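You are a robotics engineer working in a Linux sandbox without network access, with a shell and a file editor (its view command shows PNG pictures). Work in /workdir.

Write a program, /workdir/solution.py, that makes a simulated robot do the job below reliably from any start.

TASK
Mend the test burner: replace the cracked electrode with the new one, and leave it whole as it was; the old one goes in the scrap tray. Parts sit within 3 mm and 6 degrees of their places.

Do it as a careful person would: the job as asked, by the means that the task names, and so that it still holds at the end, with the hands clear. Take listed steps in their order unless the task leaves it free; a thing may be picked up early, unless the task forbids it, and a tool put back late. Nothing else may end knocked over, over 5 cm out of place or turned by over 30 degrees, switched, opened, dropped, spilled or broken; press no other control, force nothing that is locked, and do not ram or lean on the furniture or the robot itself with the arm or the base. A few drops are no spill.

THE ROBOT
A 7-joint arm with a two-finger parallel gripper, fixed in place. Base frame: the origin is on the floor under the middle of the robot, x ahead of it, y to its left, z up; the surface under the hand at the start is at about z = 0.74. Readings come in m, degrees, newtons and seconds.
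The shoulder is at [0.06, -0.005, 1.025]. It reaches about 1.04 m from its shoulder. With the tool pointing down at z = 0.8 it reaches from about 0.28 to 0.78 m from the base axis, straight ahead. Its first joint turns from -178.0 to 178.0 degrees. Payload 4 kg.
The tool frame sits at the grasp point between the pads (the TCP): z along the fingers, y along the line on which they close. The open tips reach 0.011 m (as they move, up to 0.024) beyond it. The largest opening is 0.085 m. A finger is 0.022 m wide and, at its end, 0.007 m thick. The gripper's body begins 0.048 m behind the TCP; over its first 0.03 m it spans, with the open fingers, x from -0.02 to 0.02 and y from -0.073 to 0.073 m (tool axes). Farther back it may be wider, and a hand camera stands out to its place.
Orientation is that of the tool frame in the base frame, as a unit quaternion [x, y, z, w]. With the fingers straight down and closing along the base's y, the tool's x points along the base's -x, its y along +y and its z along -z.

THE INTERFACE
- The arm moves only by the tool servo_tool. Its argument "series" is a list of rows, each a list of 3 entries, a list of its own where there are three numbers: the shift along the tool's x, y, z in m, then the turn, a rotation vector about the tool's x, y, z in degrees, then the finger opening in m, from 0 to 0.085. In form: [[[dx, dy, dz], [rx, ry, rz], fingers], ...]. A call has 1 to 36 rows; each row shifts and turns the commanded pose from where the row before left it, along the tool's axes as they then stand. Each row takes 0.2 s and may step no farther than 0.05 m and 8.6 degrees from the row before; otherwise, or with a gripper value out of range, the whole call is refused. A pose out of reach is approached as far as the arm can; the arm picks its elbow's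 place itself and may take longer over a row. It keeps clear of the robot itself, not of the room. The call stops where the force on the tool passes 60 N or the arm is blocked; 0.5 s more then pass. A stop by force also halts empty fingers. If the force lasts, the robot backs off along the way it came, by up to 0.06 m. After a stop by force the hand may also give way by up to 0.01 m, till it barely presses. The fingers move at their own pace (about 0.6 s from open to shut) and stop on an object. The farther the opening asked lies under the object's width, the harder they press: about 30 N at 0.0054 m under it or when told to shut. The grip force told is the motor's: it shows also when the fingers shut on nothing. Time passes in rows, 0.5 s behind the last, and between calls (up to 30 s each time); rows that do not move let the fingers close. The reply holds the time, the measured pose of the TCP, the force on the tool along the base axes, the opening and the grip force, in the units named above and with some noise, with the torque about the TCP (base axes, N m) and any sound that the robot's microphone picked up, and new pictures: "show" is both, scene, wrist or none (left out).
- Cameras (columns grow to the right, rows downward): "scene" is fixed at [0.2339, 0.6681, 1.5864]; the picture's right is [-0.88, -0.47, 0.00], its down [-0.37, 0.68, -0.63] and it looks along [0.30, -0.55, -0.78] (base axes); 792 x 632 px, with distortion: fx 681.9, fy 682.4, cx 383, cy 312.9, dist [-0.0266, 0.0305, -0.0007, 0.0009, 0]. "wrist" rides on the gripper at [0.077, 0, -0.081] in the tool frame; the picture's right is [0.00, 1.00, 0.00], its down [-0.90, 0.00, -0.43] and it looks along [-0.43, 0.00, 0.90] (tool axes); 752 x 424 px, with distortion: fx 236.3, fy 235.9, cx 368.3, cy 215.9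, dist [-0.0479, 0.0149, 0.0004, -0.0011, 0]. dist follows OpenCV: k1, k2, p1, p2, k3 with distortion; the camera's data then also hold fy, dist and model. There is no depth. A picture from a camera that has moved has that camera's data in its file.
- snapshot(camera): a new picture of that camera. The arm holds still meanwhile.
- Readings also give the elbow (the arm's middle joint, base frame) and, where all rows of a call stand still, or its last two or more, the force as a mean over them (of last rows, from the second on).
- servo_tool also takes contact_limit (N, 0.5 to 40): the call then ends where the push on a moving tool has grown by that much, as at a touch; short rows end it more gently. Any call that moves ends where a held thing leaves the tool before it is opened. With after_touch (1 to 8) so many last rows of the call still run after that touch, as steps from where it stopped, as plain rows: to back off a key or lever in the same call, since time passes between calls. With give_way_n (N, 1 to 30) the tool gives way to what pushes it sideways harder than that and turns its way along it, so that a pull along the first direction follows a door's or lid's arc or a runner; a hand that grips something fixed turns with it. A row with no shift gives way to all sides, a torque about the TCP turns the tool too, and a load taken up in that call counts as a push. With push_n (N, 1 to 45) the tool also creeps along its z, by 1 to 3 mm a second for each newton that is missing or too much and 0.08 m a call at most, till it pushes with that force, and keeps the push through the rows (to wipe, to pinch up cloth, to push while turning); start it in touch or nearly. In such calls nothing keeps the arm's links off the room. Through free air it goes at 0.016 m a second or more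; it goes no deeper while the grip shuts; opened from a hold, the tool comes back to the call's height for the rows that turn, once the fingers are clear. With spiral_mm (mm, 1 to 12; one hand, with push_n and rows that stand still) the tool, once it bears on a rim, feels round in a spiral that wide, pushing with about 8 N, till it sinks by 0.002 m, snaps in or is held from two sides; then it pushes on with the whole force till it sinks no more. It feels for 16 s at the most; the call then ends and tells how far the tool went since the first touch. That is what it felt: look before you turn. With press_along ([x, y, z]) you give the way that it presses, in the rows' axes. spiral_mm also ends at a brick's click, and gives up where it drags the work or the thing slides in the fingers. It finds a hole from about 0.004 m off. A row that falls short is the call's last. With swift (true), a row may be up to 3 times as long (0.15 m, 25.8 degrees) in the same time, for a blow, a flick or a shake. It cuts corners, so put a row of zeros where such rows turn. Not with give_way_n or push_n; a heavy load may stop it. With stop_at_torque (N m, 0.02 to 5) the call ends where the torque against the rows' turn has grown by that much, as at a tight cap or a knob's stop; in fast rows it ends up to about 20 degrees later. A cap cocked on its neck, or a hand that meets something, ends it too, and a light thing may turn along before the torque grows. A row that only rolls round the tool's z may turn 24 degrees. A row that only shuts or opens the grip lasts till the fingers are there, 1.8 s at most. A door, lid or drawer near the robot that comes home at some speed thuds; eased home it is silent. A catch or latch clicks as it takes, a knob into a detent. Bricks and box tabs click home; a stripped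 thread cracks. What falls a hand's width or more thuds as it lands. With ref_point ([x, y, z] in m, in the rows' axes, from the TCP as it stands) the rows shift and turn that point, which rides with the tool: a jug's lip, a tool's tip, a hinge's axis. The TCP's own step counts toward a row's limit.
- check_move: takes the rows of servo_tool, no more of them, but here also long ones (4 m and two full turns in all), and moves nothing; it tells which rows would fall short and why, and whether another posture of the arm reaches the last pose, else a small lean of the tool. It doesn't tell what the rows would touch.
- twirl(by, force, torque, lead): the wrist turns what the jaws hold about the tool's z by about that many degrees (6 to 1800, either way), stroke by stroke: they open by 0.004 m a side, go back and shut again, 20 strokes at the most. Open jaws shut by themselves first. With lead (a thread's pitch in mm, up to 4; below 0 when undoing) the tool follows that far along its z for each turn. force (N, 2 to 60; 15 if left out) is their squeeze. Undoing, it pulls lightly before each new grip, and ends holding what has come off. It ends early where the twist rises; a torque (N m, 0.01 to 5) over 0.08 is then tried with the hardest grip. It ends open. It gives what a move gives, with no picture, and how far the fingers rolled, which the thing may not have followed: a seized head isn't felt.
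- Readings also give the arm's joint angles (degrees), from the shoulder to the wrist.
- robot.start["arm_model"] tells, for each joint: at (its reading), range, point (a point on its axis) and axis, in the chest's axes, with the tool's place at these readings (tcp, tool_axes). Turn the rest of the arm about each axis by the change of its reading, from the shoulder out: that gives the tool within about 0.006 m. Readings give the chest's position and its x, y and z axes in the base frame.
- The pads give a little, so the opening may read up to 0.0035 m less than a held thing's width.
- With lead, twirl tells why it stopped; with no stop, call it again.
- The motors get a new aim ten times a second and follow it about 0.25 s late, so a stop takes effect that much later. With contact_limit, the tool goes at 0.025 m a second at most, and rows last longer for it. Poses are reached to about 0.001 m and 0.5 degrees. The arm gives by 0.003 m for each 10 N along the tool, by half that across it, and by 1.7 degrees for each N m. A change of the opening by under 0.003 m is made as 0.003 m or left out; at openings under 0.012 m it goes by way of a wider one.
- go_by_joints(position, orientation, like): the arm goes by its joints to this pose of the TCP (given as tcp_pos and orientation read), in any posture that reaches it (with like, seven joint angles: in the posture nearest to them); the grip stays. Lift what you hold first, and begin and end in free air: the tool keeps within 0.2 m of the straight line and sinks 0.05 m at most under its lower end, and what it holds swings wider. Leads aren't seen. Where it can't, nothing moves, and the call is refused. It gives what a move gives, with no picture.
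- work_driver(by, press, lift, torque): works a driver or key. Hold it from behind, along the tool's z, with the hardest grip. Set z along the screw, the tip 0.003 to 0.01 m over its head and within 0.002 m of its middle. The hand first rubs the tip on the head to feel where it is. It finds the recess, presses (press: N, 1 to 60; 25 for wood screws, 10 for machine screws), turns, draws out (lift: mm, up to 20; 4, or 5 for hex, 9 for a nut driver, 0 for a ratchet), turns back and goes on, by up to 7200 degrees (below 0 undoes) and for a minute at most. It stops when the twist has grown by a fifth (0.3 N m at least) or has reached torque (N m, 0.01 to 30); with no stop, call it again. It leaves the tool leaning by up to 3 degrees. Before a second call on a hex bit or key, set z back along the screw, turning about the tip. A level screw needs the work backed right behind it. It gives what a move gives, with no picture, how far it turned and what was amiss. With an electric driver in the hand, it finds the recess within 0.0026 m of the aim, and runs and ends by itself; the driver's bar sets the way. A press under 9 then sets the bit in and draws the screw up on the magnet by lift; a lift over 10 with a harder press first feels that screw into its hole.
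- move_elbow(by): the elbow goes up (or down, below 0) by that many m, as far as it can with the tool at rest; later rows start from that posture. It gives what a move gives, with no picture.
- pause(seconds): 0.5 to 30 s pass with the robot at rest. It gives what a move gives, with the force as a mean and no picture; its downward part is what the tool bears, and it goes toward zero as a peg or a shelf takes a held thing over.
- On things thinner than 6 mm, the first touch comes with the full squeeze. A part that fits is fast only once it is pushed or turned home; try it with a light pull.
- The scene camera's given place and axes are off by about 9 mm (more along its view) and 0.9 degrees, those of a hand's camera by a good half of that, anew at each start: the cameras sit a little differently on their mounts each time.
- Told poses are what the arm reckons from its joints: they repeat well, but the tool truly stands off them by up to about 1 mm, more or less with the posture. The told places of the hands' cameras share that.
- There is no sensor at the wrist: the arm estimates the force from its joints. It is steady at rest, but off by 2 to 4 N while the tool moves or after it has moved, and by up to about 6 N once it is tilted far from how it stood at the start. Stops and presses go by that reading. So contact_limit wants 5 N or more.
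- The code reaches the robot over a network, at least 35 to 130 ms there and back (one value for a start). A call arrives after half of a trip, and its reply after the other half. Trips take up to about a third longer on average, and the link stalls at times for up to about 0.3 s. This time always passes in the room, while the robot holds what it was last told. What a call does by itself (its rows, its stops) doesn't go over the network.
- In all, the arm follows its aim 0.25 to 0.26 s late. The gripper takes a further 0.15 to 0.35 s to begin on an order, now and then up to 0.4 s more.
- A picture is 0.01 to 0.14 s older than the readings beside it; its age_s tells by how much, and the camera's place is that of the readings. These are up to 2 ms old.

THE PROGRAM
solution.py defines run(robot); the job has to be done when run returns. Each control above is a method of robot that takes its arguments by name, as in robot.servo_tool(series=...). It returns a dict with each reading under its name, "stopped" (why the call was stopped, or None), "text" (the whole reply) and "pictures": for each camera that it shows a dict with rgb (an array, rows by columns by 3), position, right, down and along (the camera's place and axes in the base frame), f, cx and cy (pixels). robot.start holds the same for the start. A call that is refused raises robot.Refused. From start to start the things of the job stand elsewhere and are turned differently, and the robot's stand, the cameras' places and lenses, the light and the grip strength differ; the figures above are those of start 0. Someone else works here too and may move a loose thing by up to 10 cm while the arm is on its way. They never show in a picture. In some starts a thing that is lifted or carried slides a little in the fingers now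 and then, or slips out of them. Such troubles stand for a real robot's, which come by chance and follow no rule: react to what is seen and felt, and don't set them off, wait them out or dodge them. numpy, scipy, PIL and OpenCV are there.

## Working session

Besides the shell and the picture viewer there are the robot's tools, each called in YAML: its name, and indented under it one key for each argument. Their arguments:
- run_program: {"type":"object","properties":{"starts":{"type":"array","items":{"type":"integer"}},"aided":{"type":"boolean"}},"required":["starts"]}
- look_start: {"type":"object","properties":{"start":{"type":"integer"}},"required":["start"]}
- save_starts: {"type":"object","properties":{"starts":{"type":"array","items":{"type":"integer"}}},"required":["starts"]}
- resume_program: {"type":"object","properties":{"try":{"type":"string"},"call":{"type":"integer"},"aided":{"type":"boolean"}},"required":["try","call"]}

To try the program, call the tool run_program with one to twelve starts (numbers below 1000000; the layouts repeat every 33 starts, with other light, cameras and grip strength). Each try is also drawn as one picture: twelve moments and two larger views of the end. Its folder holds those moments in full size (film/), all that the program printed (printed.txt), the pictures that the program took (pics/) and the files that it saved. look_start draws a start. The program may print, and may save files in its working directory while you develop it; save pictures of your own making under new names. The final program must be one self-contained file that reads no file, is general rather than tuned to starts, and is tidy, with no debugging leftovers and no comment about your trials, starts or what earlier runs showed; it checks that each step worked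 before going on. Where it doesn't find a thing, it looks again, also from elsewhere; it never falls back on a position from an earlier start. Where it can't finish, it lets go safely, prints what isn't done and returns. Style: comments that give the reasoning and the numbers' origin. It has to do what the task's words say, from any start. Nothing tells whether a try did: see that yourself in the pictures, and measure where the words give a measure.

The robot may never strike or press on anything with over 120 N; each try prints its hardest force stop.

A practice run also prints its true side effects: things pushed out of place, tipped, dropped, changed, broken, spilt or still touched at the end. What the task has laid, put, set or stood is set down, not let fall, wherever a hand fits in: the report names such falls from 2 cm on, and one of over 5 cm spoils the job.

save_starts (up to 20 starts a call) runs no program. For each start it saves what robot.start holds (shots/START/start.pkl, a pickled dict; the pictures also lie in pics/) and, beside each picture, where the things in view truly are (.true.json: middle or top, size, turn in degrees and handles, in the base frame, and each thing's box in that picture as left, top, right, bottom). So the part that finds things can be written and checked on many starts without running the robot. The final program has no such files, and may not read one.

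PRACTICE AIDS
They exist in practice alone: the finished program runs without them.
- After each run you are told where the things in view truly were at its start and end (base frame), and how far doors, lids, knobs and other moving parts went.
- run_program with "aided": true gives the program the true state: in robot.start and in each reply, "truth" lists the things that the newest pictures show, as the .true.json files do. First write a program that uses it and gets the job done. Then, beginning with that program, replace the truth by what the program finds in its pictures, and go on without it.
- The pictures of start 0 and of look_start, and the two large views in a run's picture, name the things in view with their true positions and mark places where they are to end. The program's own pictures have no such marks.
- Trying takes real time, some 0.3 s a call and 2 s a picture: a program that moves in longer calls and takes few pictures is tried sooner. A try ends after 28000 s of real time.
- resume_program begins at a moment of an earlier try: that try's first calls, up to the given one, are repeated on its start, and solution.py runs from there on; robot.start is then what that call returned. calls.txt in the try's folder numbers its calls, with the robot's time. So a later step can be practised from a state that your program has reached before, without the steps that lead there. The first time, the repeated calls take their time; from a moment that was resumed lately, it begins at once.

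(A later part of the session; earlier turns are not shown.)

View /workdir/pics/z.png

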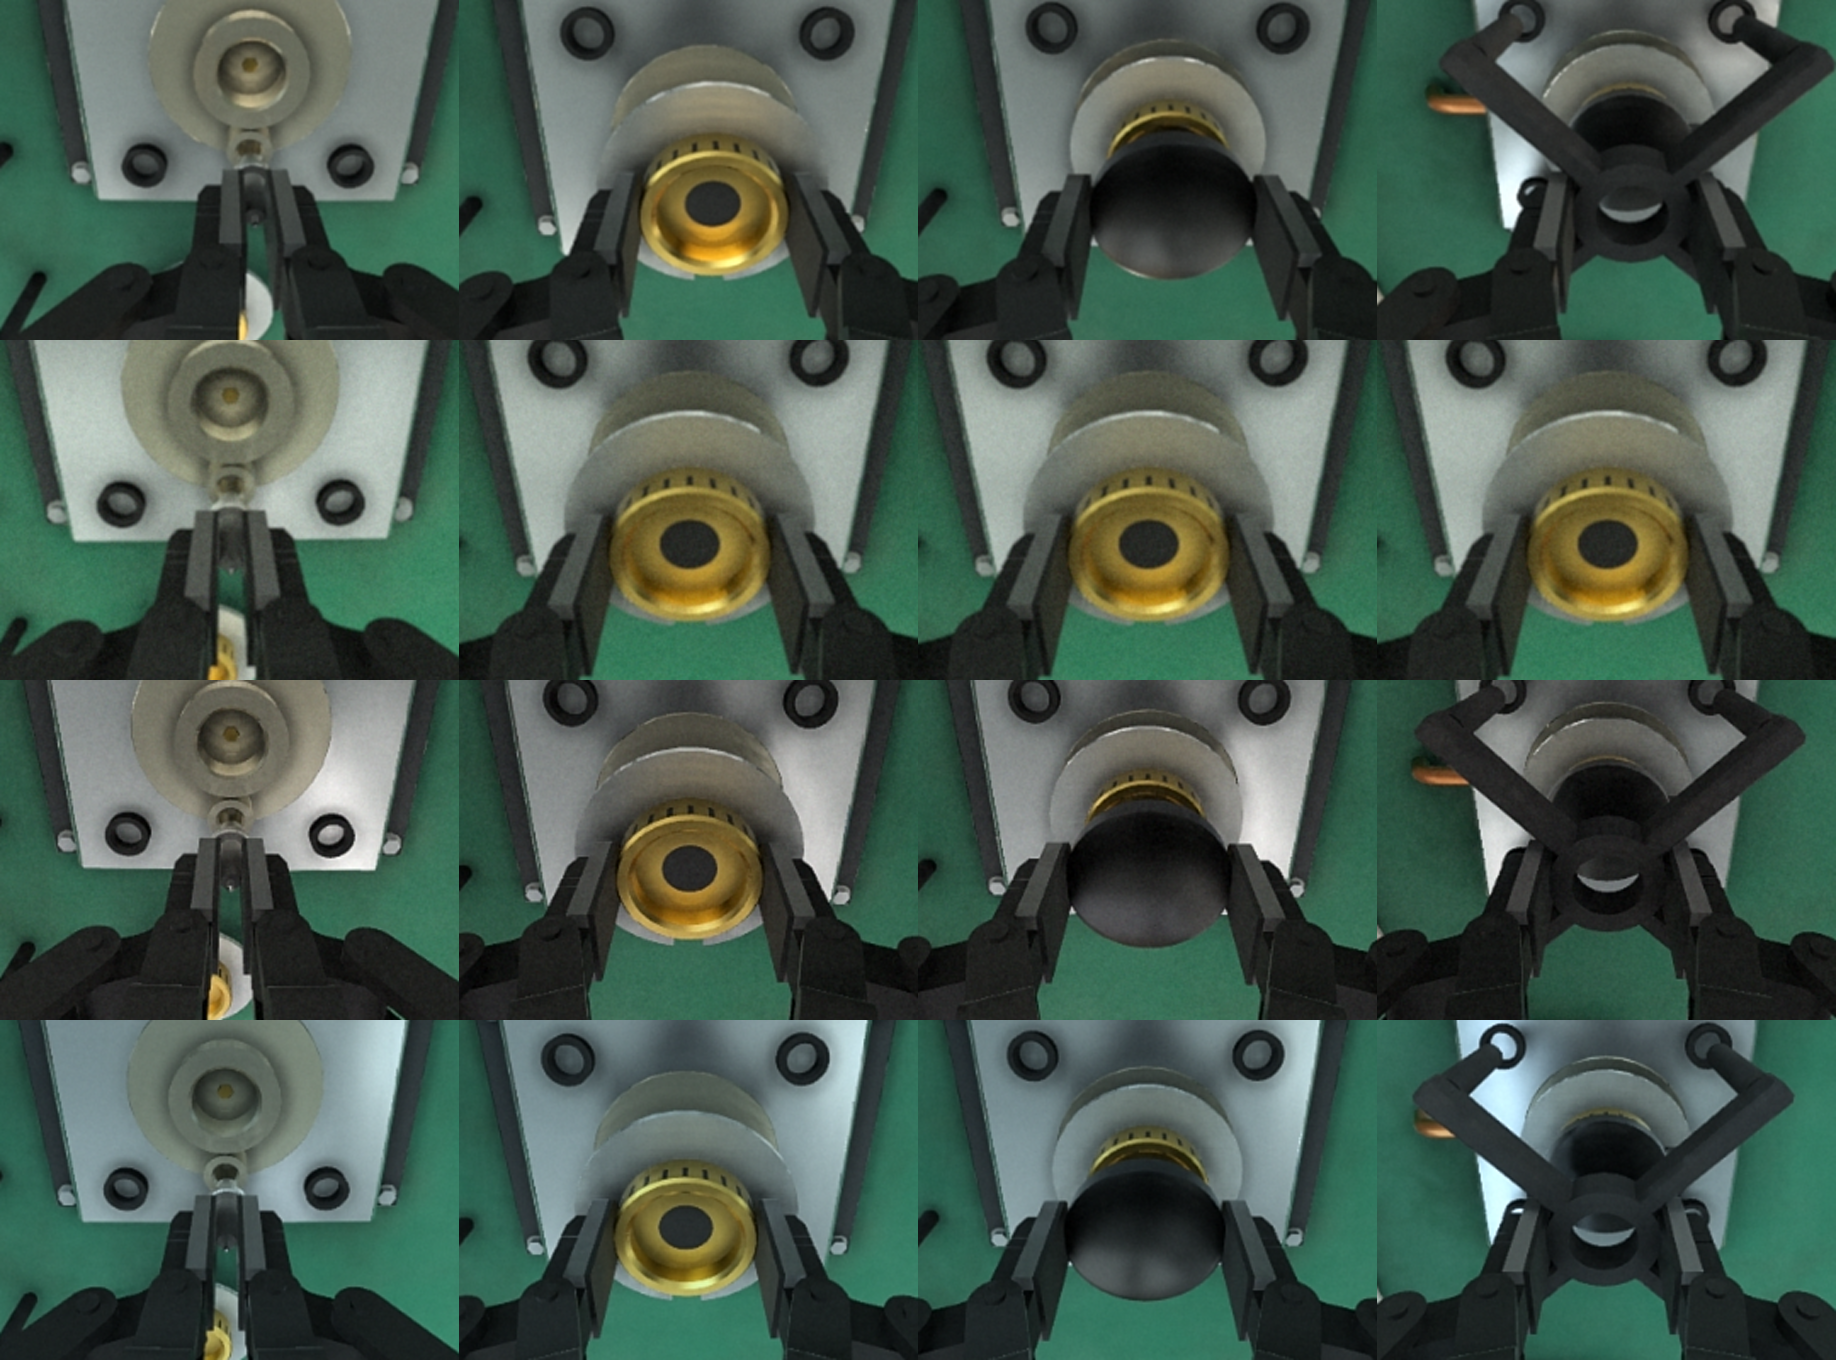

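```bash
cd /workdir && ls -la . dev runs && cat dev/p1_geometry.py
```

```text
.:
total 52
drwxr-xr-x  7 agent agent  4096 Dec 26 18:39 .
drwxr-xr-x 22 root  root   4096 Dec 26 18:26 ..
drwxr-xr-x  2 agent agent  4096 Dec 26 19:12 dev
drwxr-xr-x  2 agent agent  4096 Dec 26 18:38 pics
drwxr-xr-x 14 agent agent  4096 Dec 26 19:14 runs
drwxr-xr-x 35 agent agent  4096 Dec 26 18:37 shots
-rw-r--r--  1 agent agent 19383 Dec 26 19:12 solution.py
drwxr-xr-x  3 agent agent  4096 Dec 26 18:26 start0
-rw-r--r--  1 agent agent   677 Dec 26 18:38 survey.py

dev:
total 88
drwxr-xr-x 2 agent agent 4096 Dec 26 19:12 .
drwxr-xr-x 7 agent agent 4096 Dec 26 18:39 ..
-rw-r--r-- 1 agent agent 1639 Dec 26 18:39 base.py
-rw-r--r-- 1 agent agent 1198 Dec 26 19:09 c1.py
-rw-r--r-- 1 agent agent 1225 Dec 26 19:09 c2.py
-rw-r--r-- 1 agent agent 2977 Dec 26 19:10 c3.py
-rw-r--r-- 1 agent agent 6582 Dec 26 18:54 calib.py
-rw-r--r-- 1 agent agent  656 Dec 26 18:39 e1.py
-rw-r--r-- 1 agent agent 2294 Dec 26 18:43 e2.py
-rw-r--r-- 1 agent agent 1133 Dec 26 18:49 e3.py
-rw-r--r-- 1 agent agent 2282 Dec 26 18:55 e4.py
-rw-r--r-- 1 agent agent 1902 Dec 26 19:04 e5.py
-rw-r--r-- 1 agent agent 3830 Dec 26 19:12 e6.py
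-rw-r--r-- 1 agent agent 1261 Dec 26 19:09 fit1.pkl
-rw-r--r-- 1 agent agent 1261 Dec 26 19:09 fit2.pkl
-rw-r--r-- 1 agent agent 2097 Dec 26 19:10 fit3.pkl
-rw-r--r-- 1 agent agent  910 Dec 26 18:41 mont.py
-rw-r--r-- 1 agent agent 7603 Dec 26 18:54 p1_geometry.py
-rw-r--r-- 1 agent agent 7950 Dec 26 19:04 p2_arm.py

runs:
total 56
drwxr-xr-x 14 agent agent 4096 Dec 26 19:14 .
drwxr-xr-x  7 agent agent 4096 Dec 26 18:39 ..
drwxr-xr-x  3 agent agent 4096 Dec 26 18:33 002_start1
drwxr-xr-x  4 agent agent 4096 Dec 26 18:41 004_start0
drwxr-xr-x  4 agent agent 4096 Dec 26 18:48 005_start0
drwxr-xr-x  4 agent agent 4096 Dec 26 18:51 006_start0
drwxr-xr-x  4 agent agent 4096 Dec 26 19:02 007_start0
drwxr-xr-x  4 agent agent 4096 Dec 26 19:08 008_start0
drwxr-xr-x  4 agent agent 4096 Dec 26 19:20 009_start16
drwxr-xr-x  4 agent agent 4096 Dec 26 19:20 009_start29
drwxr-xr-x  4 agent agent 4096 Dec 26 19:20 009_start3
drwxr-xr-x  4 agent agent 4096 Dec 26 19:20 009_start32
drwxr-xr-x  4 agent agent 4096 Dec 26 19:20 009_start4
drwxr-xr-x  4 agent agent 4096 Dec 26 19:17 009_start5
import cv2
import numpy as np
from scipy import ndimage
from scipy.spatial.transform import Rotation

# ----------------------------------------------------------------------------
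# Poses and solids.  Lengths are in metres, poses are 4x4 matrices.
# ----------------------------------------------------------------------------
MM = 1e-3
UP = np.array([0.0, 0.0, 1.0])


def pose(place=(0, 0, 0), axes=None):
    T = np.eye(4)
    T[:3, 3] = place
    if axes is not None:
        T[:3, :3] = axes
    return T


def turn(axis, degrees):
    return Rotation.from_euler(axis, degrees, degrees=True).as_matrix()


def level(x, y, z, yaw=0.0):
    return pose((x, y, z), turn("z", yaw))


def inverse(T):
    return pose(-T[:3, :3].T @ T[:3, 3], T[:3, :3].T)


def apply(T, points):
    return np.asarray(points, float) @ T[:3, :3].T + T[:3, 3]


def shifted(T, by):
    return pose(T[:3, 3] + by, T[:3, :3])


def twist(v):
    """The pose made of the shift v[:3] and the rotation vector v[3:]."""
    return pose(v[:3], Rotation.from_rotvec(v[3:]).as_matrix())


def untwist(T):
    return np.r_[T[:3, 3], Rotation.from_matrix(T[:3, :3]).as_rotvec()]


def yaw_of(T):
    return np.degrees(np.arctan2(T[1, 0], T[0, 0]))


def tilt_of(T):
    return np.degrees(np.arccos(np.clip(T[2, 2], -1, 1)))


def wrapped(angle, period=360.0):
    return (angle + period / 2) % period - period / 2


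def unit(v):
    return v / np.maximum(np.linalg.norm(v, axis=-1, keepdims=True), 1e-12)


def line_samples(a, b, count):
    share = (np.arange(count)[:, None] + 0.5) / count
    return a + share * (b - a), np.tile(unit(b - a), (count, 1))


def slab(start, step, low, high):
    """The range of t for which start + t * step lies between low and high."""
    step = np.where(np.abs(step) < 1e-12, 1e-12, step)
    a, b = (low - start) / step, (high - start) / step
    return np.minimum(a, b), np.maximum(a, b)


class Tube:
    """An upright cylinder, with a bore if it has one; sizes are given in mm.

    show names the edges worth measuring: t(op), b(ottom), s(ides), and the
    bore's m(outh) and f(loor).
    """

    def __init__(self, x, y, radius, z0, z1, bore=0.0, show="tbsm"):
        self.centre = np.array([x, y]) * MM
        self.radius, self.bore = radius * MM, bore * MM
        self.z0, self.z1 = z0 * MM, z1 * MM
        self.show = show

    def edges(self, eye, spacing):
        """Points on the edges seen from eye, with the edges' directions."""
        found = []
        for name, radius, z in (("t", self.radius, self.z1), ("b", self.radius, self.z0),
                                ("m", self.bore, self.z1), ("f", self.bore, self.z0)):
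            if name in self.show and radius > 0:
                count = max(12, int(2 * np.pi * radius / spacing))
                a = np.arange(count) * 2 * np.pi / count
                c, s = np.cos(a), np.sin(a)
                found.append((np.c_[self.centre + radius * np.c_[c, s], np.full(count, z)],
                              np.c_[-s, c, 0 * a]))
        to_eye = eye[:2] - self.centre
        if "s" in self.show and np.linalg.norm(to_eye) > self.radius:
            half = np.arccos(self.radius / np.linalg.norm(to_eye))
            for a in np.arctan2(to_eye[1], to_eye[0]) + np.array([-half, half]):
                xy = self.centre + self.radius * np.array([np.cos(a), np.sin(a)])
                found.append(line_samples(np.r_[xy, self.z0], np.r_[xy, self.z1],
                                          max(2, int((self.z1 - self.z0) / spacing))))
        return found

    def _across(self, start, step, radius):
        p, d = start[:, :2] - self.centre, step[:, :2]
        a = np.maximum((d * d).sum(1), 1e-14)
        middle = -(p * d).sum(1) / a
        square = middle ** 2 - ((p * p).sum(1) - radius ** 2) / a
        half = np.where(square > 0, np.sqrt(np.abs(square)), -1e3)
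        return middle - half, middle + half

    def blocks(self, start, step, skin):
        """Which of the segments pass through the solid, shrunk by skin."""
        a0, a1 = self._across(start, step, self.radius - skin)
        b0, b1 = slab(start[:, 2], step[:, 2], self.z0 + skin, self.z1 - skin)
        t0, t1 = np.maximum(np.maximum(a0, b0), 0), np.minimum(np.minimum(a1, b1), 1)
        hit = t0 < t1
        if self.bore:
            c0, c1 = self._across(start, step, self.bore + skin)
            hit &= (t0 < c0) | (t1 > c1)
        return hit

    def distance(self, points):
        """Signed distance to the solid, its bore counted as filled."""
        d = np.c_[np.linalg.norm(points[:, :2] - self.centre, axis=1) - self.radius,
                  np.maximum(self.z0 - points[:, 2], points[:, 2] - self.z1)]
        return np.linalg.norm(np.maximum(d, 0), axis=1) + np.minimum(d.max(1), 0)

    def outline(self):
        """Points whose convex hull is the solid."""
        a = np.arange(16) * np.pi / 8
        ring = self.centre + self.radius * np.c_[np.cos(a), np.sin(a)]
        return np.vstack([np.c_[ring, np.full(16, z)] for z in (self.z0, self.z1)])


class Box:
    """A box given by its ranges in mm along axes that may be turned.

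    show names the edges worth measuring: t(op), b(ottom) and s(ides).
    """

    def __init__(self, xs, ys, zs, axes=np.eye(3), show="tbs"):
        self.low, self.high = np.sort(np.array([xs, ys, zs], float) * MM, axis=1).T
        self.axes, self.show = axes, show

    def outline(self):
        ring = [(0, 0), (1, 0), (1, 1), (0, 1)]
        pick = np.array([(i, j, k) for k in (0, 1) for i, j in ring])
        return (self.low + pick * (self.high - self.low)) @ self.axes.T

    def edges(self, eye, spacing):
        c = self.outline()
        pairs = {"b": [(i, (i + 1) % 4) for i in range(4)],
                 "t": [(4 + i, 4 + (i + 1) % 4) for i in range(4)],
                 "s": [(i, i + 4) for i in range(4)]}
        return [line_samples(c[i], c[j], max(1, int(np.linalg.norm(c[i] - c[j]) / spacing)))
                for name in self.show for i, j in pairs[name]]

    def blocks(self, start, step, skin):
        t0, t1 = slab(start @ self.axes, step @ self.axes, self.low + skin, self.high - skin)
        return np.maximum(t0.max(1), 0) < np.minimum(t1.min(1), 1)

    def distance(self, points):
        p = points @ self.axes
        d = np.maximum(self.low - p, p - self.high)
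        return np.linalg.norm(np.maximum(d, 0), axis=1) + np.minimum(d.max(1), 0)


class Body:
    """Solids and further straight edges (pairs of points in mm) at a pose."""

    def __init__(self, solids, T=None, lines=()):
        self.solids, self.T = solids, T
        self.lines = np.array(lines, float) * MM

    def edges(self, eye, spacing):
        """Edge points and directions in the body's frame; eye is in the base frame."""
        eye = apply(inverse(self.T), eye)
        found = [e for solid in self.solids for e in solid.edges(eye, spacing)]
        found += [line_samples(a, b, max(2, int(np.linalg.norm(b - a) / spacing)))
                  for a, b in self.lines]
        return np.vstack([e[0] for e in found]), np.vstack([e[1] for e in found])

    def hides(self, points, eye, skin):
        back = inverse(self.T)
        start = apply(back, points)
        step = apply(back, eye) - start
        return np.any([solid.blocks(start, step, skin) for solid in self.solids], axis=0)

    def distance(self, points):
        local = apply(inverse(self.T), points)
        return np.min([solid.distance(local) for solid in self.solids], axis=0)

    def outline(self):
        return apply(self.T, np.vstack([solid.outline() for solid in self.solids]))
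```

```bash
cd /workdir && cat dev/p2_arm.py && cat dev/e6.py
```

```text
# ----------------------------------------------------------------------------
# The arm
# ----------------------------------------------------------------------------
FINGERS_DOWN = np.diag([-1.0, 1.0, -1.0])
WIDEST = 0.085


class Setback(Exception):
    """A step did not work out; looking afresh and trying again may help."""


def tip_reach(gap):
    """How far the finger tips lie beyond the TCP.

    Each finger swings on a 57.5 mm link, which gives the data sheet's 11 mm
    when open and 24 mm when shut.
    """
    return np.sqrt(0.0575 ** 2 - (gap / 2 - 0.0055) ** 2) - 0.033


def tool_axes(yaw, lean=0.0):
    """Fingers down at this yaw; a lean above 0 points them to the camera's side."""
    return turn("z", yaw) @ FINGERS_DOWN @ turn("y", lean)


def lean_and_yaw(axes):
    """Split tool axes into a level rotation vector and the yaw made before it."""
    about = np.cross(-UP, axes[:, 2])
    lean = unit(about) * np.arctan2(np.linalg.norm(about), -axes[2, 2])
    return lean, yaw_of(Rotation.from_rotvec(-lean).as_matrix() @ axes @ FINGERS_DOWN)


class Arm:
    """Absolute moves on top of servo_tool's relative rows.

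    Rows chain from the commanded pose, which the robot does not tell, so it is
    tracked here as aim.
    """

    def __init__(self, robot):
        self.robot = robot
        self.opening = WIDEST
        self._read(robot.start)
        self.aim = self.tool.copy()
        model = robot.start["arm_model"]
        chest = pose(robot.start["chest position"], np.array(robot.start["chest axes"]).T)
        joints = apply(chest, model["point"])
        self.shoulder, elbow, wrist = joints[1], joints[3], joints[5]
        self.upper_arm = np.linalg.norm(elbow - self.shoulder)
        self.forearm = np.linalg.norm(wrist - elbow)
        self.hand_length = np.linalg.norm(apply(chest, model["tcp"]) - wrist)

    def _read(self, reply):
        self.reply = reply
        self.tool = pose(reply["tcp_pos"], Rotation.from_quat(reply["orientation"]).as_matrix())
        self.gap = reply["finger_gap"]
        self.force = np.array(reply["force"])
        return reply

    def bearing(self, place):
        return np.degrees(np.arctan2(place[1] - self.shoulder[1], place[0] - self.shoulder[0]))

    def upright_posture(self, T):
        """Stretch (share of full), elbow, wrist bend and wrist roll with the elbow on top."""
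        to_wrist = T[:3, 3] - self.hand_length * T[:3, 2] - self.shoulder
        far = np.linalg.norm(to_wrist)
        along = (far ** 2 + self.upper_arm ** 2 - self.forearm ** 2) / (2 * far)
        ahead = to_wrist / far
        left = unit(np.cross(UP, ahead))
        rise = np.sqrt(max(self.upper_arm ** 2 - along ** 2, 0.0))
        elbow = along * ahead + rise * np.cross(ahead, left)
        forearm = unit(to_wrist - elbow)
        bend = np.degrees(np.arccos(np.clip(forearm @ T[:3, 2], -1, 1)))
        # The last joint reads 0 where the tool's y lies against the axis of the bend.
        hinge = unit(np.cross(forearm, T[:3, 2]))
        hinge *= np.sign(hinge @ left)
        roll = np.degrees(np.arctan2(hinge @ T[:3, 0], -hinge @ T[:3, 1]))
        return far / (self.upper_arm + self.forearm), self.shoulder + elbow, bend, roll

    def strain(self, T):
        """Below 1 for a pose that keeps a margin to every limit of the arm.

        The limits are 117 degrees of bend and 175 of roll; the stretch is
        0.33 with the elbow folded and 1 with it straight.  A bend near 0
        leaves the roll undefined.
        """
        stretch, _, bend, roll = self.upright_posture(T)
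        return max(abs(stretch - 0.675) / 0.305, abs(bend - 62) / 50, abs(roll) / 160)

    def _path(self, start, start_yaw, goal, step):
        """Poses from start to goal, eased at both ends, and the goal's yaw.

        The hand never turns through the side where its last joint ends, which
        is where the camera faces the robot.
        """
        lean0, _ = lean_and_yaw(start[:3, :3])
        lean1, yaw1 = lean_and_yaw(goal[:3, :3])
        middle = self.bearing(goal[:3, 3]) + 180
        if abs(wrapped(yaw1 - start_yaw)) < 20 and abs(start_yaw - middle) < 200:
            middle = start_yaw
        yaw1 = middle + wrapped(yaw1 - middle)
        swing = abs(yaw1 - start_yaw) + np.degrees(np.linalg.norm(lean1 - lean0))
        rows = max(np.linalg.norm(goal[:3, 3] - start[:3, 3]) / step, swing / 8.0)
        count = int(np.ceil(max(rows, 1e-6)))
        weights = np.r_[0.4, np.ones(count), 0.4] if count > 2 else np.ones(count)
        return [pose(start[:3, 3] + s * (goal[:3, 3] - start[:3, 3]),
                     Rotation.from_rotvec(lean0 + s * (lean1 - lean0)).as_matrix()
                     @ tool_axes(start_yaw + s * (yaw1 - start_yaw)))
                for s in np.cumsum(weights) / weights.sum()], yaw1

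    def _yaw(self):
        """The aim's yaw, counted on through full turns as the last joint has made them."""
        near = self.bearing(self.aim[:3, 3]) + 180 + self.reply["joint angles"][6]
        return near + wrapped(lean_and_yaw(self.aim[:3, :3])[1] - near)

    def move(self, *goals, step=0.04, opening=None, rest=0, look=False, touch=None):
        """Go through the goals in straight lines; True if a touch ended the move.

        step is the way per row, rest a number of still rows at the end, and
        touch the rise of force in N that ends the move.
        """
        if opening is not None:
            self.opening = opening
        path, yaw = [self.aim], self._yaw()
        for goal in goals:
            part, yaw = self._path(path[-1], yaw, goal, step)
            path += part
        path += [path[-1]] * rest
        for first in range(0, len(path) - 1, 36):
            piece = path[first:first + 37]
            steps = [untwist(inverse(a) @ b) for a, b in zip(piece, piece[1:])]
            options = {"contact_limit": touch} if touch else {}
            if look and first + 37 >= len(path):
                options["show"] = "wrist"
            self._read(self.robot.servo_tool(
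                series=[[s[:3].tolist(), np.degrees(s[3:]).tolist(), self.opening] for s in steps],
                **options))
            if self.reply["stopped"]:
                if touch and "as much as was asked" in self.reply["stopped"]:
                    self.aim = self._nearest_on(piece)
                    return True
                self.aim = self.tool.copy()
                raise Setback("the arm was stopped: " + self.reply["stopped"])
            self.aim = piece[-1]
        miss = untwist(inverse(self.aim) @ self.tool)
        if not touch and (np.linalg.norm(miss[:3]) > 0.008 or np.linalg.norm(miss[3:]) > 0.06):
            self.aim = self.tool.copy()
            raise Setback("the arm fell short of its goal")
        if not touch and goals:
            # Single readings scatter by 0.4 mm about the commanded pose; a
            # small share of each keeps the aim from drifting off it.
            self.aim = self.aim @ twist(0.15 * np.clip(miss, -0.0012, 0.0012))
        return False

    def _nearest_on(self, path):
        """After a touch the robot commands the point of the path that the tool got to."""
        options = []
        for a, b in zip(path, path[1:]):
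            way = b[:3, 3] - a[:3, 3]
            share = (self.tool[:3, 3] - a[:3, 3]) @ way / max(way @ way, 1e-12)
            options.append(a @ twist(np.clip(share, 0, 1) * untwist(inverse(a) @ b)))
        return min(options, key=lambda T: np.linalg.norm(T[:3, 3] - self.tool[:3, 3]))

    def grip(self, opening, look=False):
        self.move(opening=opening, rest=3, look=look)

    def raise_elbow(self):
        """Turning the hand swings the elbow sideways and down, toward the bench."""
        top = self.upright_posture(self.tool)[1]
        if np.linalg.norm(top - self.reply["elbow"]) > 0.1:
            self._read(self.robot.move_elbow(by=float(max(top[2] - self.reply["elbow"][2], 0.02))))
import pickle
def run(robot):
    a=Arm(robot); T={}; log=[]
    def upd(r):
        for t in r.get('truth',[]):
            if 'centre' in t:
                o=T.get(t['name'])
                if o and t['name']!=held[0] and np.linalg.norm(np.subtract(o['centre'],t['centre']))>0.004: print('   MOVED',r['time'],t['name'],o['centre'],o['yaw'],'->',t['centre'],t['yaw'],t['tilt'])
                T[t['name']]=t
            elif t['name'] not in T: T[t['name']]=dict(t,centre=t['top'][:2]+[0.757])
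    held=[None]; upd(robot.start); rel=[None]
    def mv(*G,tag='',**k):
        t=a.move(*G,**k); r=a.reply; upd(r)
        extra=[l for l in r['text'].split('\n') if l.split(':')[0] not in ('time','tcp_pos','orientation','force','ft_torque','finger_gap','finger_force','joint angles','elbow','chest position','chest axes','truth',"joints allow a turn about the tool's z of")]
        if extra: print('   TEXT',tag,r['time'],extra)
        if k.get('look'):
            log.append(dict(r,tag=tag,held=held[0]))
            if held[0]:
                h=T[held[0]]; q=np.r_[apply(inverse(a.tool),h['centre'])*1000,h['tilt'],wrapped(h['yaw']-yaw_of(a.tool))]
                if rel[0] is None: rel[0]=q
                d=q-rel[0]
                if np.abs(d).max()>1.6: print('   SLID',tag,r['time'],held[0],np.round(d,1),a.gap); rel[0]=q
        return t
    c=T['enamel cap']; B=level(c['centre'][0],c['centre'][1],0.74,c['yaw']+90); Y=c['yaw']+90
    if abs(Y)>10:
        q=np.round(turn('z',-Y)@B[:3,3]/0.01)*0.01; B[:2,3]=(turn('z',Y)@q)[:2]
    def at(p,z,yaw): return pose((p[0],p[1],0.74+z),tool_axes(yaw))
    def carry(name,P,z0,w,yaw,Q,z1,lift,yaw2=None):
        t=tip_reach(w); yaw2=yaw if yaw2 is None else yaw2
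        mv(pose(np.r_[a.aim[:2,3],max(a.aim[2,3],0.88)],a.aim[:3,:3]),at(P or T[name]['centre'],0.14,yaw),opening=min(0.085,w+0.016),look=True,tag='over'); a.raise_elbow()
        for i in range(3):
            P2=P or T[name]['centre']
            mv(at(P2,z0+t+0.035,yaw),look=True,tag='pre')
            if P or np.linalg.norm(np.subtract(P2,T[name]['centre']))<0.002: break
        mv(at(P2,z0+t,yaw),step=0.01,tag='at')
        held[0]=name; rel[0]=None
        mv(opening=0,rest=3,look=True,tag='shut')
        mv(at(P2,z0+t+0.02,yaw),step=0.005,look=True,tag='lift1')
        mv(at(P2,lift+t,yaw),step=0.02,look=True,tag='lift2')
        mv(at(Q,lift+t,yaw2),step=0.03,look=True,tag='carry')
        if a.gap<w-0.004: raise Setback('lost')
        mv(at(Q,z1+t+0.02,yaw2),step=0.02,look=True,tag='low')
        mv(at(Q,z1+t-0.001,yaw2),step=0.003,touch=12,look=True,tag='down')
        mv(opening=min(0.085,w+0.016),rest=3,look=True,tag='open'); held[0]=None
        print(name,'set',T[name]['centre'],T[name]['yaw'],T[name]['tilt'],'aim',np.round(Q[:2],4))
    W=lambda u,v: list(apply(B,(u,v,0)))
    try:
        carry('pan support',W(0,0),0.079,0.036,Y+90,W(-0.10,0.17),0.049,0.13)
        carry('enamel cap',W(0,0),0.064,0.051,Y+180,W(0.03,0.15),0.004,0.09)
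        carry('flame crown',W(0,0),0.056,0.046,Y+180,W(-0.15,0.02),0.024,0.11)
        tr=np.array(T['scrap tray']['centre']); tr[:2]-=(turn('z',Y)@[0.015,0.04,0])[:2]
        carry('cracked electrode',W(-0.031,0),0.055,0.008,Y+180,list(tr),0.028,0.10)
        carry('new electrode',None,0.022+T['new electrode']['foot_top_z'][0]-0.74,0.008,Y+180,W(-0.031,0),0.055,0.10)
        carry('flame crown',None,0.024,0.046,Y+180,W(0,0),0.056,0.11)
        carry('enamel cap',None,0.004,0.051,Y+180,W(0,0),0.064,0.09)
        carry('pan support',None,0.049,0.036,Y+90,W(0,0),0.079,0.13)
        mv(at(W(0,0),0.2,Y+90),look=True)
    except Setback as e:
        print('SETBACK',e,a.reply['time']); print(a.reply['text'].split('truth')[0][:100]); mv(rest=5,look=True,tag='after'); print(T.get(held[0]))
    pickle.dump(log,open('log.pkl','wb'))
```

```bash
cd /workdir && cat dev/calib.py && cat dev/c3.py && cat dev/mont.py
```

```text
"""Offline bundle fit of shape parameters, mount and poses."""
import sys,pickle,os
exec(open('/workdir/dev/p1_geometry.py').read())
def tipz(g): return 11-44+np.sqrt(57.5**2-(g/2-5.5)**2)
Q=[(1,1),(1,-1),(-1,1),(-1,-1)]
P0=dict(pu=70,pv=95,pz=8,bu=61,bv=86,br=5.5,bz=10,su=66,sv=75,sz=30,c=47,cr=10,ci=6.5,cz=36,dr=38,dz=32,tr=20,ti=12.5,tz=48,eu=-31,kr=8,ki=4.5,kz=44,
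 hr=18,hi=10.5,hz0=48,hz1=61,aw=3.5,az0=50,az1=61,al=71,lr=4.3,lc=47,
 capr=25.5,capz0=6,capz1=13,
 fr=37.5,fz0=17,fz1=20,rr=23,ri=18.5,rz=34,sr=11.5,nw=6,nu=24.5,dkr=9,dkz=25,
 er=4.2,ez1=34,ecr=7.5,ec0=11,ec1=14,esr=4,
 padx=11,padt=6.5,padl=37.5,tip0=0,gap0=0)
def models(p,gap=85):
    M={}
    M['burner']=Body([Box((-p['pu'],p['pu']),(-p['pv'],p['pv']),(0,p['pz']),show='t'),Box((-p['su'],p['su']),(-p['sv'],p['sv']),(p['pz'],p['sz']),show='t')]
      +[Tube(a*p['bu'],b*p['bv'],p['br'],p['pz'],p['bz'],show='t') for a,b in Q]
      +[Tube(a*p['c'],b*p['c'],p['cr'],p['sz'],p['cz'],p['ci'],show='tbmf') for a,b in Q]
      +[Tube(0,0,p['dr'],p['sz'],p['dz'],show='t'),Tube(0,0,p['tr'],p['dz'],p['tz'],p['ti'],show='tm'),Tube(p['eu'],0,p['kr'],p['dz'],p['kz'],p['ki'],show='tm')])
    M['support']=Body([Tube(0,0,p['hr'],p['hz0'],p['hz1'],p['hi'],show='tbsmf')]+[Box((p['hr']-2,p['al']),(-p['aw'],p['aw']),(p['az0'],p['az1']),turn('z',45+90*k)) for k in range(4)]+[Tube(a*p['lc'],b*p['lc'],p['lr'],0,p['az0']+1,show='bs') for a,b in Q])
    M['cap']=Body([Tube(0,0,p['capr'],p['capz0'],p['capz1']),Tube(0,0,17,0,p['capz0'],show='')])
    M['crown']=Body([Tube(0,0,p['fr'],p['fz0'],p['fz1'],show='tb'),Tube(0,0,p['rr'],p['fz1'],p['rz'],p['ri']),Tube(0,0,p['sr'],0,p['fz0'],show=''),Tube(0,0,p['dkr'],p['fz1'],p['dkz'],show='t')],
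       lines=[((p['nu'],s*p['nw'],p['fz1']),(p['fr']-1,s*p['nw'],p['fz1'])) for s in (1,-1)])
    M['old']=M['new']=None
    for n in ('old','new'): M[n]=Body([Tube(0,0,p['esr'],0,p['ec0'],show='bs'),Tube(0,0,p['ecr'],p['ec0'],p['ec1'],show='tb'),Tube(0,0,p['er'],p['ec1'],p['ez1'],show='ts')])
    t=tipz(gap)+p['tip0']; g=gap/2+p['gap0']
    S=[]
    for s in (1,-1):
        S+=[Box((-p['padx'],p['padx']),(s*g,s*(g+p['padt'])),(t-p['padl'],t)),Box((-13,13),(s*(g+p['padt']),s*(g+17)),(t-50,t-9),show=''),Box((-20,20),(s*(g+2),s*(g+34)),(t-80,t-41),show='')]
    M['hand']=Body(S)
    return M
class V:
    def __init__(s,l):
        w=l['pictures']['wrist']; s.w=w; s.tag=l.get('tag')
        s.img=cv2.GaussianBlur(w['rgb'].astype(np.float32),(0,0),0.7)
        R=Rotation.from_matrix(np.c_[w['right'],w['down'],w['along']]).as_matrix()
        s.cam=pose(w['position'],R); s.gap=l['finger_gap']*1000
        Mt=np.array([[0,-.90276,-.43014],[1,0,0],[0,-.43014,.90276]])
        s.tool=s.cam@inverse(pose((0.077,0,-0.0815),Mt))
        s.tcp=np.array(l['tcp_pos'])
    def project(s,X,cam):
        c=apply(inverse(cam),X); x,y=c[:,0]/c[:,2],c[:,1]/c[:,2]; k1,k2,p1,p2,k3=s.w['dist']; r=x*x+y*y; g=1+r*(k1+r*k2)
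        return np.c_[s.w['f']*(x*g+2*p1*x*y+p2*(r+2*x*x))+s.w['cx'],s.w['fy']*(y*g+p1*(r+2*y*y)+2*p2*x*y)+s.w['cy']]
def measure(v,uv,n,rng):
    t=np.c_[-n[:,1],n[:,0]]; o=np.arange(-rng-1,rng+1.01,0.5)
    prof=0
    for k in (-1.2,0,1.2):
        q=(uv+k*t)[:,None]+o[None,:,None]*n[:,None]
        prof=prof+cv2.remap(v.img,q[...,0].astype(np.float32),q[...,1].astype(np.float32),cv2.INTER_CUBIC)/3
    g=np.linalg.norm(prof[:,2:]-prof[:,:-2],axis=2); o=o[1:-1]
    pk=(g[:,1:-1]>g[:,:-2])&(g[:,1:-1]>=g[:,2:])
    sc=np.where(pk,g[:,1:-1]*np.exp(-0.5*(o[1:-1]/(0.6*rng))**2),0); i=sc.argmax(1)+1; r=np.arange(len(uv))
    a,b,c=g[r,i-1],g[r,i],g[r,i+1]
    d=o[i]+0.25*(a-c)/np.minimum(a-2*b+c,-1e-6)
    return d,np.where(sc.max(1)>0,b,0)
FIX=1e-9
def fixed_edges(body,ref,eye,sp):
    # same sample counts as the reference body
    X,T=body.edges(eye,sp)
    return X,T
def bundle(views,p,x,layout,free,iters=(5,4,3,2,2,2),prior={},show=None,sp=0.0025,scale=1.5,crop=(200,60,540,380)):
    """layout(v,x) -> {name:T}, x: dict of scalars (mm / deg)"""
    def cam(v,x):
        k=v.mk
        return v.cam@twist(np.array([x[k+'mx']*MM,x[k+'my']*MM,x[k+'mz']*MM]+[np.radians(x[k+a]) for a in('ma','mb','mc')]))
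    def pts(v,p,x):
        M=models(p,v.gap); c=cam(v,x); out=[];B=[]
        for n,T in layout(v,x).items():
            b=M[n]; b.T=T; B.append(b); X,D=b.edges(c[:3,3],sp); out.append((apply(T,X),D@T[:3,:3].T,n))
        return np.vstack([o[0] for o in out]),np.vstack([o[1] for o in out]),B,c,np.concatenate([[o[2]]*len(o[0]) for o in out])
    for rng in iters:
        J=[];r=[];W=[];vis=[]
        for v in views:
            X,D,B,c,names=pts(v,p,x); uv=v.project(X,c); tt=unit(v.project(X+1e-4*D,c)-uv); n=np.c_[tt[:,1],-tt[:,0]]
            ok=(uv>8).all(1)&(uv[:,0]<744)&(uv[:,1]<416)&(apply(inverse(c),X)[:,2]>0.02)
            for b in B: ok&=~b.hides(X,c[:3,3],0.00015)
            d,g=measure(v,uv[ok],n[ok],rng)
            w=np.clip((g-5)/15,0,1)/(1+(d/(0.25*rng))**2)
            Jv=np.zeros((ok.sum(),len(free)))
            for k,f in enumerate(free):
                if f in x and ':' in f and f.split(':')[0] not in (v.mk[:-1],)+v.keys: continue
                for e in (1e-3,-1e-3):
                    p2,x2=dict(p),dict(x); (p2 if f in p else x2)[f]+=e
                    X2,_,_,c2,_=pts(v,p2,x2)
                    if len(X2)==len(X): break
                else: continue
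                Jv[:,k]=((v.project(X2[ok],c2)-uv[ok])*n[ok]).sum(1)/e
            J.append(Jv);r.append(d);W.append(w);vis.append((uv[ok],n[ok],d,g,names[ok]))
        J=np.vstack(J);r=np.concatenate(r);W=np.concatenate(W)
        H=J.T@(J*W[:,None])+np.eye(len(free))*0.3; gr=J.T@(W*r)
        for k,f in enumerate(free):
            if f in prior: m,sd=prior[f]; H[k,k]+=0.25/sd**2; gr[k]+=0.25*(m-(p if f in p else x)[f])/sd**2
        if free:
            dx=np.linalg.solve(H,gr)
            for k,f in enumerate(free): (p if f in p else x)[f]+=dx[k]
    print('rms',np.sqrt((W*r*r).sum()/W.sum()).round(3),'inl',np.mean(np.abs(r)<0.7).round(2))
    if show is not None:
        ims=[]
        for i in show:
            v=views[i]; uv,n,d,g,_=vis[i]
            im=cv2.resize(np.uint8(255*(v.w['rgb'][crop[1]:crop[3],crop[0]:crop[2],::-1]/255.)**0.7),None,fx=scale,fy=scale,interpolation=cv2.INTER_CUBIC)
            for q,dd,gg in zip(uv,d,g):
                cv2.circle(im,tuple(np.int32(((q-crop[:2]+0.5)*scale-0.5)*16)),14,(255,128,0) if gg<7 else (0,255,0) if abs(dd)<0.6 else (0,0,255),-1,cv2.LINE_AA,4)
            ims.append(im)
        sys.path.insert(0,'/workdir/dev'); from mont import mont; mont(ims,2 if len(ims)<5 else 3)
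exec(open('/workdir/dev/calib.py').read())
p,x=pickle.load(open('/workdir/dev/fit2.pkl','rb'))
L=pickle.load(open('/workdir/runs/007_start0/log.pkl','rb')); L8=pickle.load(open('/workdir/runs/008_start0/log.pkl','rb')); L5=pickle.load(open('/workdir/runs/005_start0/log.pkl','rb'))
def VV(ls):
    vs=[V(l) for l in ls]
    for v in vs: v.mk='0:'; v.keys=()
    return vs
_m=models
p.update(fx=11,fy0=0,ftip=0,fte=-2.5,fo=6.5,fi=1.0,fb=37.5,bx1=28,by1=35,bz1=7,bor=9,boi=5,boz=19,wx=60,wy=80,wz=35,wix=46,wiy=66)
def models(p,gap=85):
    M=_m(p,gap)
    for s in M['hand'].solids: s.show='' 
    M['hand'].solids=[Box((-10,10),(s*(gap/2+1),s*(gap/2+5.5)),(tipz(gap)-37,tipz(gap)-4),show='') for s in (1,-1)]+[M['hand'].solids[i] for i in (1,2,4,5)]
    t=tipz(gap); g=gap/2; Ls=[]
    for s in (1,-1):
        Ls+=[((-11,s*(g+p['fy0']),t-24),(-11,s*(g+p['fy0']),t-2)),((-9,s*(g+p['fy0']),t+p['ftip']),(7,s*(g+p['fy0']),t+p['ftip'])),((11,s*(g+1),t+p['fte']),(11,s*(g+5.5),t+p['fte'])),
             ((11,s*(g+p['fo']),t-10),(11,s*(g+p['fo']),t-4)),((11,s*(g+p['fi']),t-35),(11,s*(g+p['fi']),t-4)),((11,s*(g+2),t-p['fb']),(11,s*(g+5),t-p['fb']))]
    M['hand'].lines=np.array(Ls if HAND else [[[0,0,-200],[0,1,-200]]])*MM
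    M['board']=Body([Box((-p['bx1'],p['bx1']),(-p['by1'],p['by1']),(0,p['bz1']),show='t'),Tube(0,0,p['bor'],p['bz1'],p['boz'],p['boi'],show='tm')])
    return M
HAND=True
F='fy0 ftip fte fo fi fb'.split()
bundle(VV([l for l in L if l['tag']=='pads'][:4]),p,x,lambda v,x:{'hand':v.tool},F,iters=(4,3,3,2,2),sp=0.001); print({k:round(p[k],2) for k in F})
HAND=False
import sys; sys.path.insert(0,'/workdir/dev')
outs=[]
def part(name,ls,xy,yaw,F,show,prior={},sp=0.0025,its=(4,4,3,3,3,2,2,2)):
    x.update(px=xy[0],py=xy[1],pyaw=yaw)
    bundle(VV(ls),p,x,lambda v,x:{'hand':v.tool,name:level(x['px']*MM,x['py']*MM,0.74,x['pyaw'])},['px','py','pyaw']+F,iters=its,show=show,scale=SC,crop=CR,prior=prior,sp=sp)
    print(name,{k:round(x[k],2) for k in('px','py','pyaw')},{k:round(p[k],2) for k in F}); outs.append(cv2.imread('/workdir/pics/z.png'))
SC=1.8;CR=(245,100,495,320)
p.update(lc=45,al=69)
part('support',[l for l in L+L5 if l['tag'].startswith('supP')],(420,321),0,'hr hi hz0 hz1 aw az0 az1 al lr lc'.split(),(0,1,3,5),prior={'hz1':(61,0.1)})
SC=3.6;CR=(305,140,430,250)
part('cap',[l for l in L[23:27]+L5 if l['tag'].startswith('capP')],(391,149),0,'capr capz0 capz1'.split(),(0,1,2,4))
SC=2.8125;CR=(290,130,450,270)
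part('crown',[l for l in L8+L5 if l['tag'].startswith('crownP')],(410,19),180,'fr fz0 fz1 rr ri rz nw dkr dkz'.split(),(0,1,2,3),sp=0.002)
SC=7.5;CR=(340,175,400,228)
part('new',[l for l in L8 if l['tag'].startswith('newP')],(460,-109),0,'er ez1 ecr ec0 ec1 esr'.split(),(0,2,3,4),sp=0.001,its=(3,3,2,2,2,2))
from mont import mont; mont(outs,2)
part('board',[l for l in L if l['tag'].startswith('board')],(570,-50),0,'bx1 by1 bz1 bor boi boz'.split(),None); mont(outs[:4],2)
pickle.dump((p,x),open('/workdir/dev/fit3.pkl','wb'))
import sys,cv2,numpy as np
def mont(files,cols,scale=1,crop=None,out='/workdir/pics/z.png'):
    ims=[]
    for f in files:
        im=cv2.imread(f) if isinstance(f,str) else f
        if crop: im=im[crop[1]:crop[3],crop[0]:crop[2]]
        im=cv2.resize(im,None,fx=scale,fy=scale,interpolation=cv2.INTER_CUBIC if scale>1 else cv2.INTER_AREA)
        if isinstance(f,str): cv2.putText(im,f.split('/')[-1][:3],(3,15),0,0.5,(0,255,255),1)
        ims.append(im)
    h=max(i.shape[0] for i in ims); w=max(i.shape[1] for i in ims)
    ims=[cv2.copyMakeBorder(i,0,h-i.shape[0],0,w-i.shape[1],0) for i in ims]
    while len(ims)%cols: ims.append(ims[0]*0)
    cv2.imwrite(out,np.vstack([np.hstack(ims[i:i+cols]) for i in range(0,len(ims),cols)]))
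if __name__=='__main__':
    crop=None if sys.argv[3]=='-' else [int(v) for v in sys.argv[3].split(',')]
    mont(sys.argv[4:],int(sys.argv[1]),float(sys.argv[2]),crop)
```

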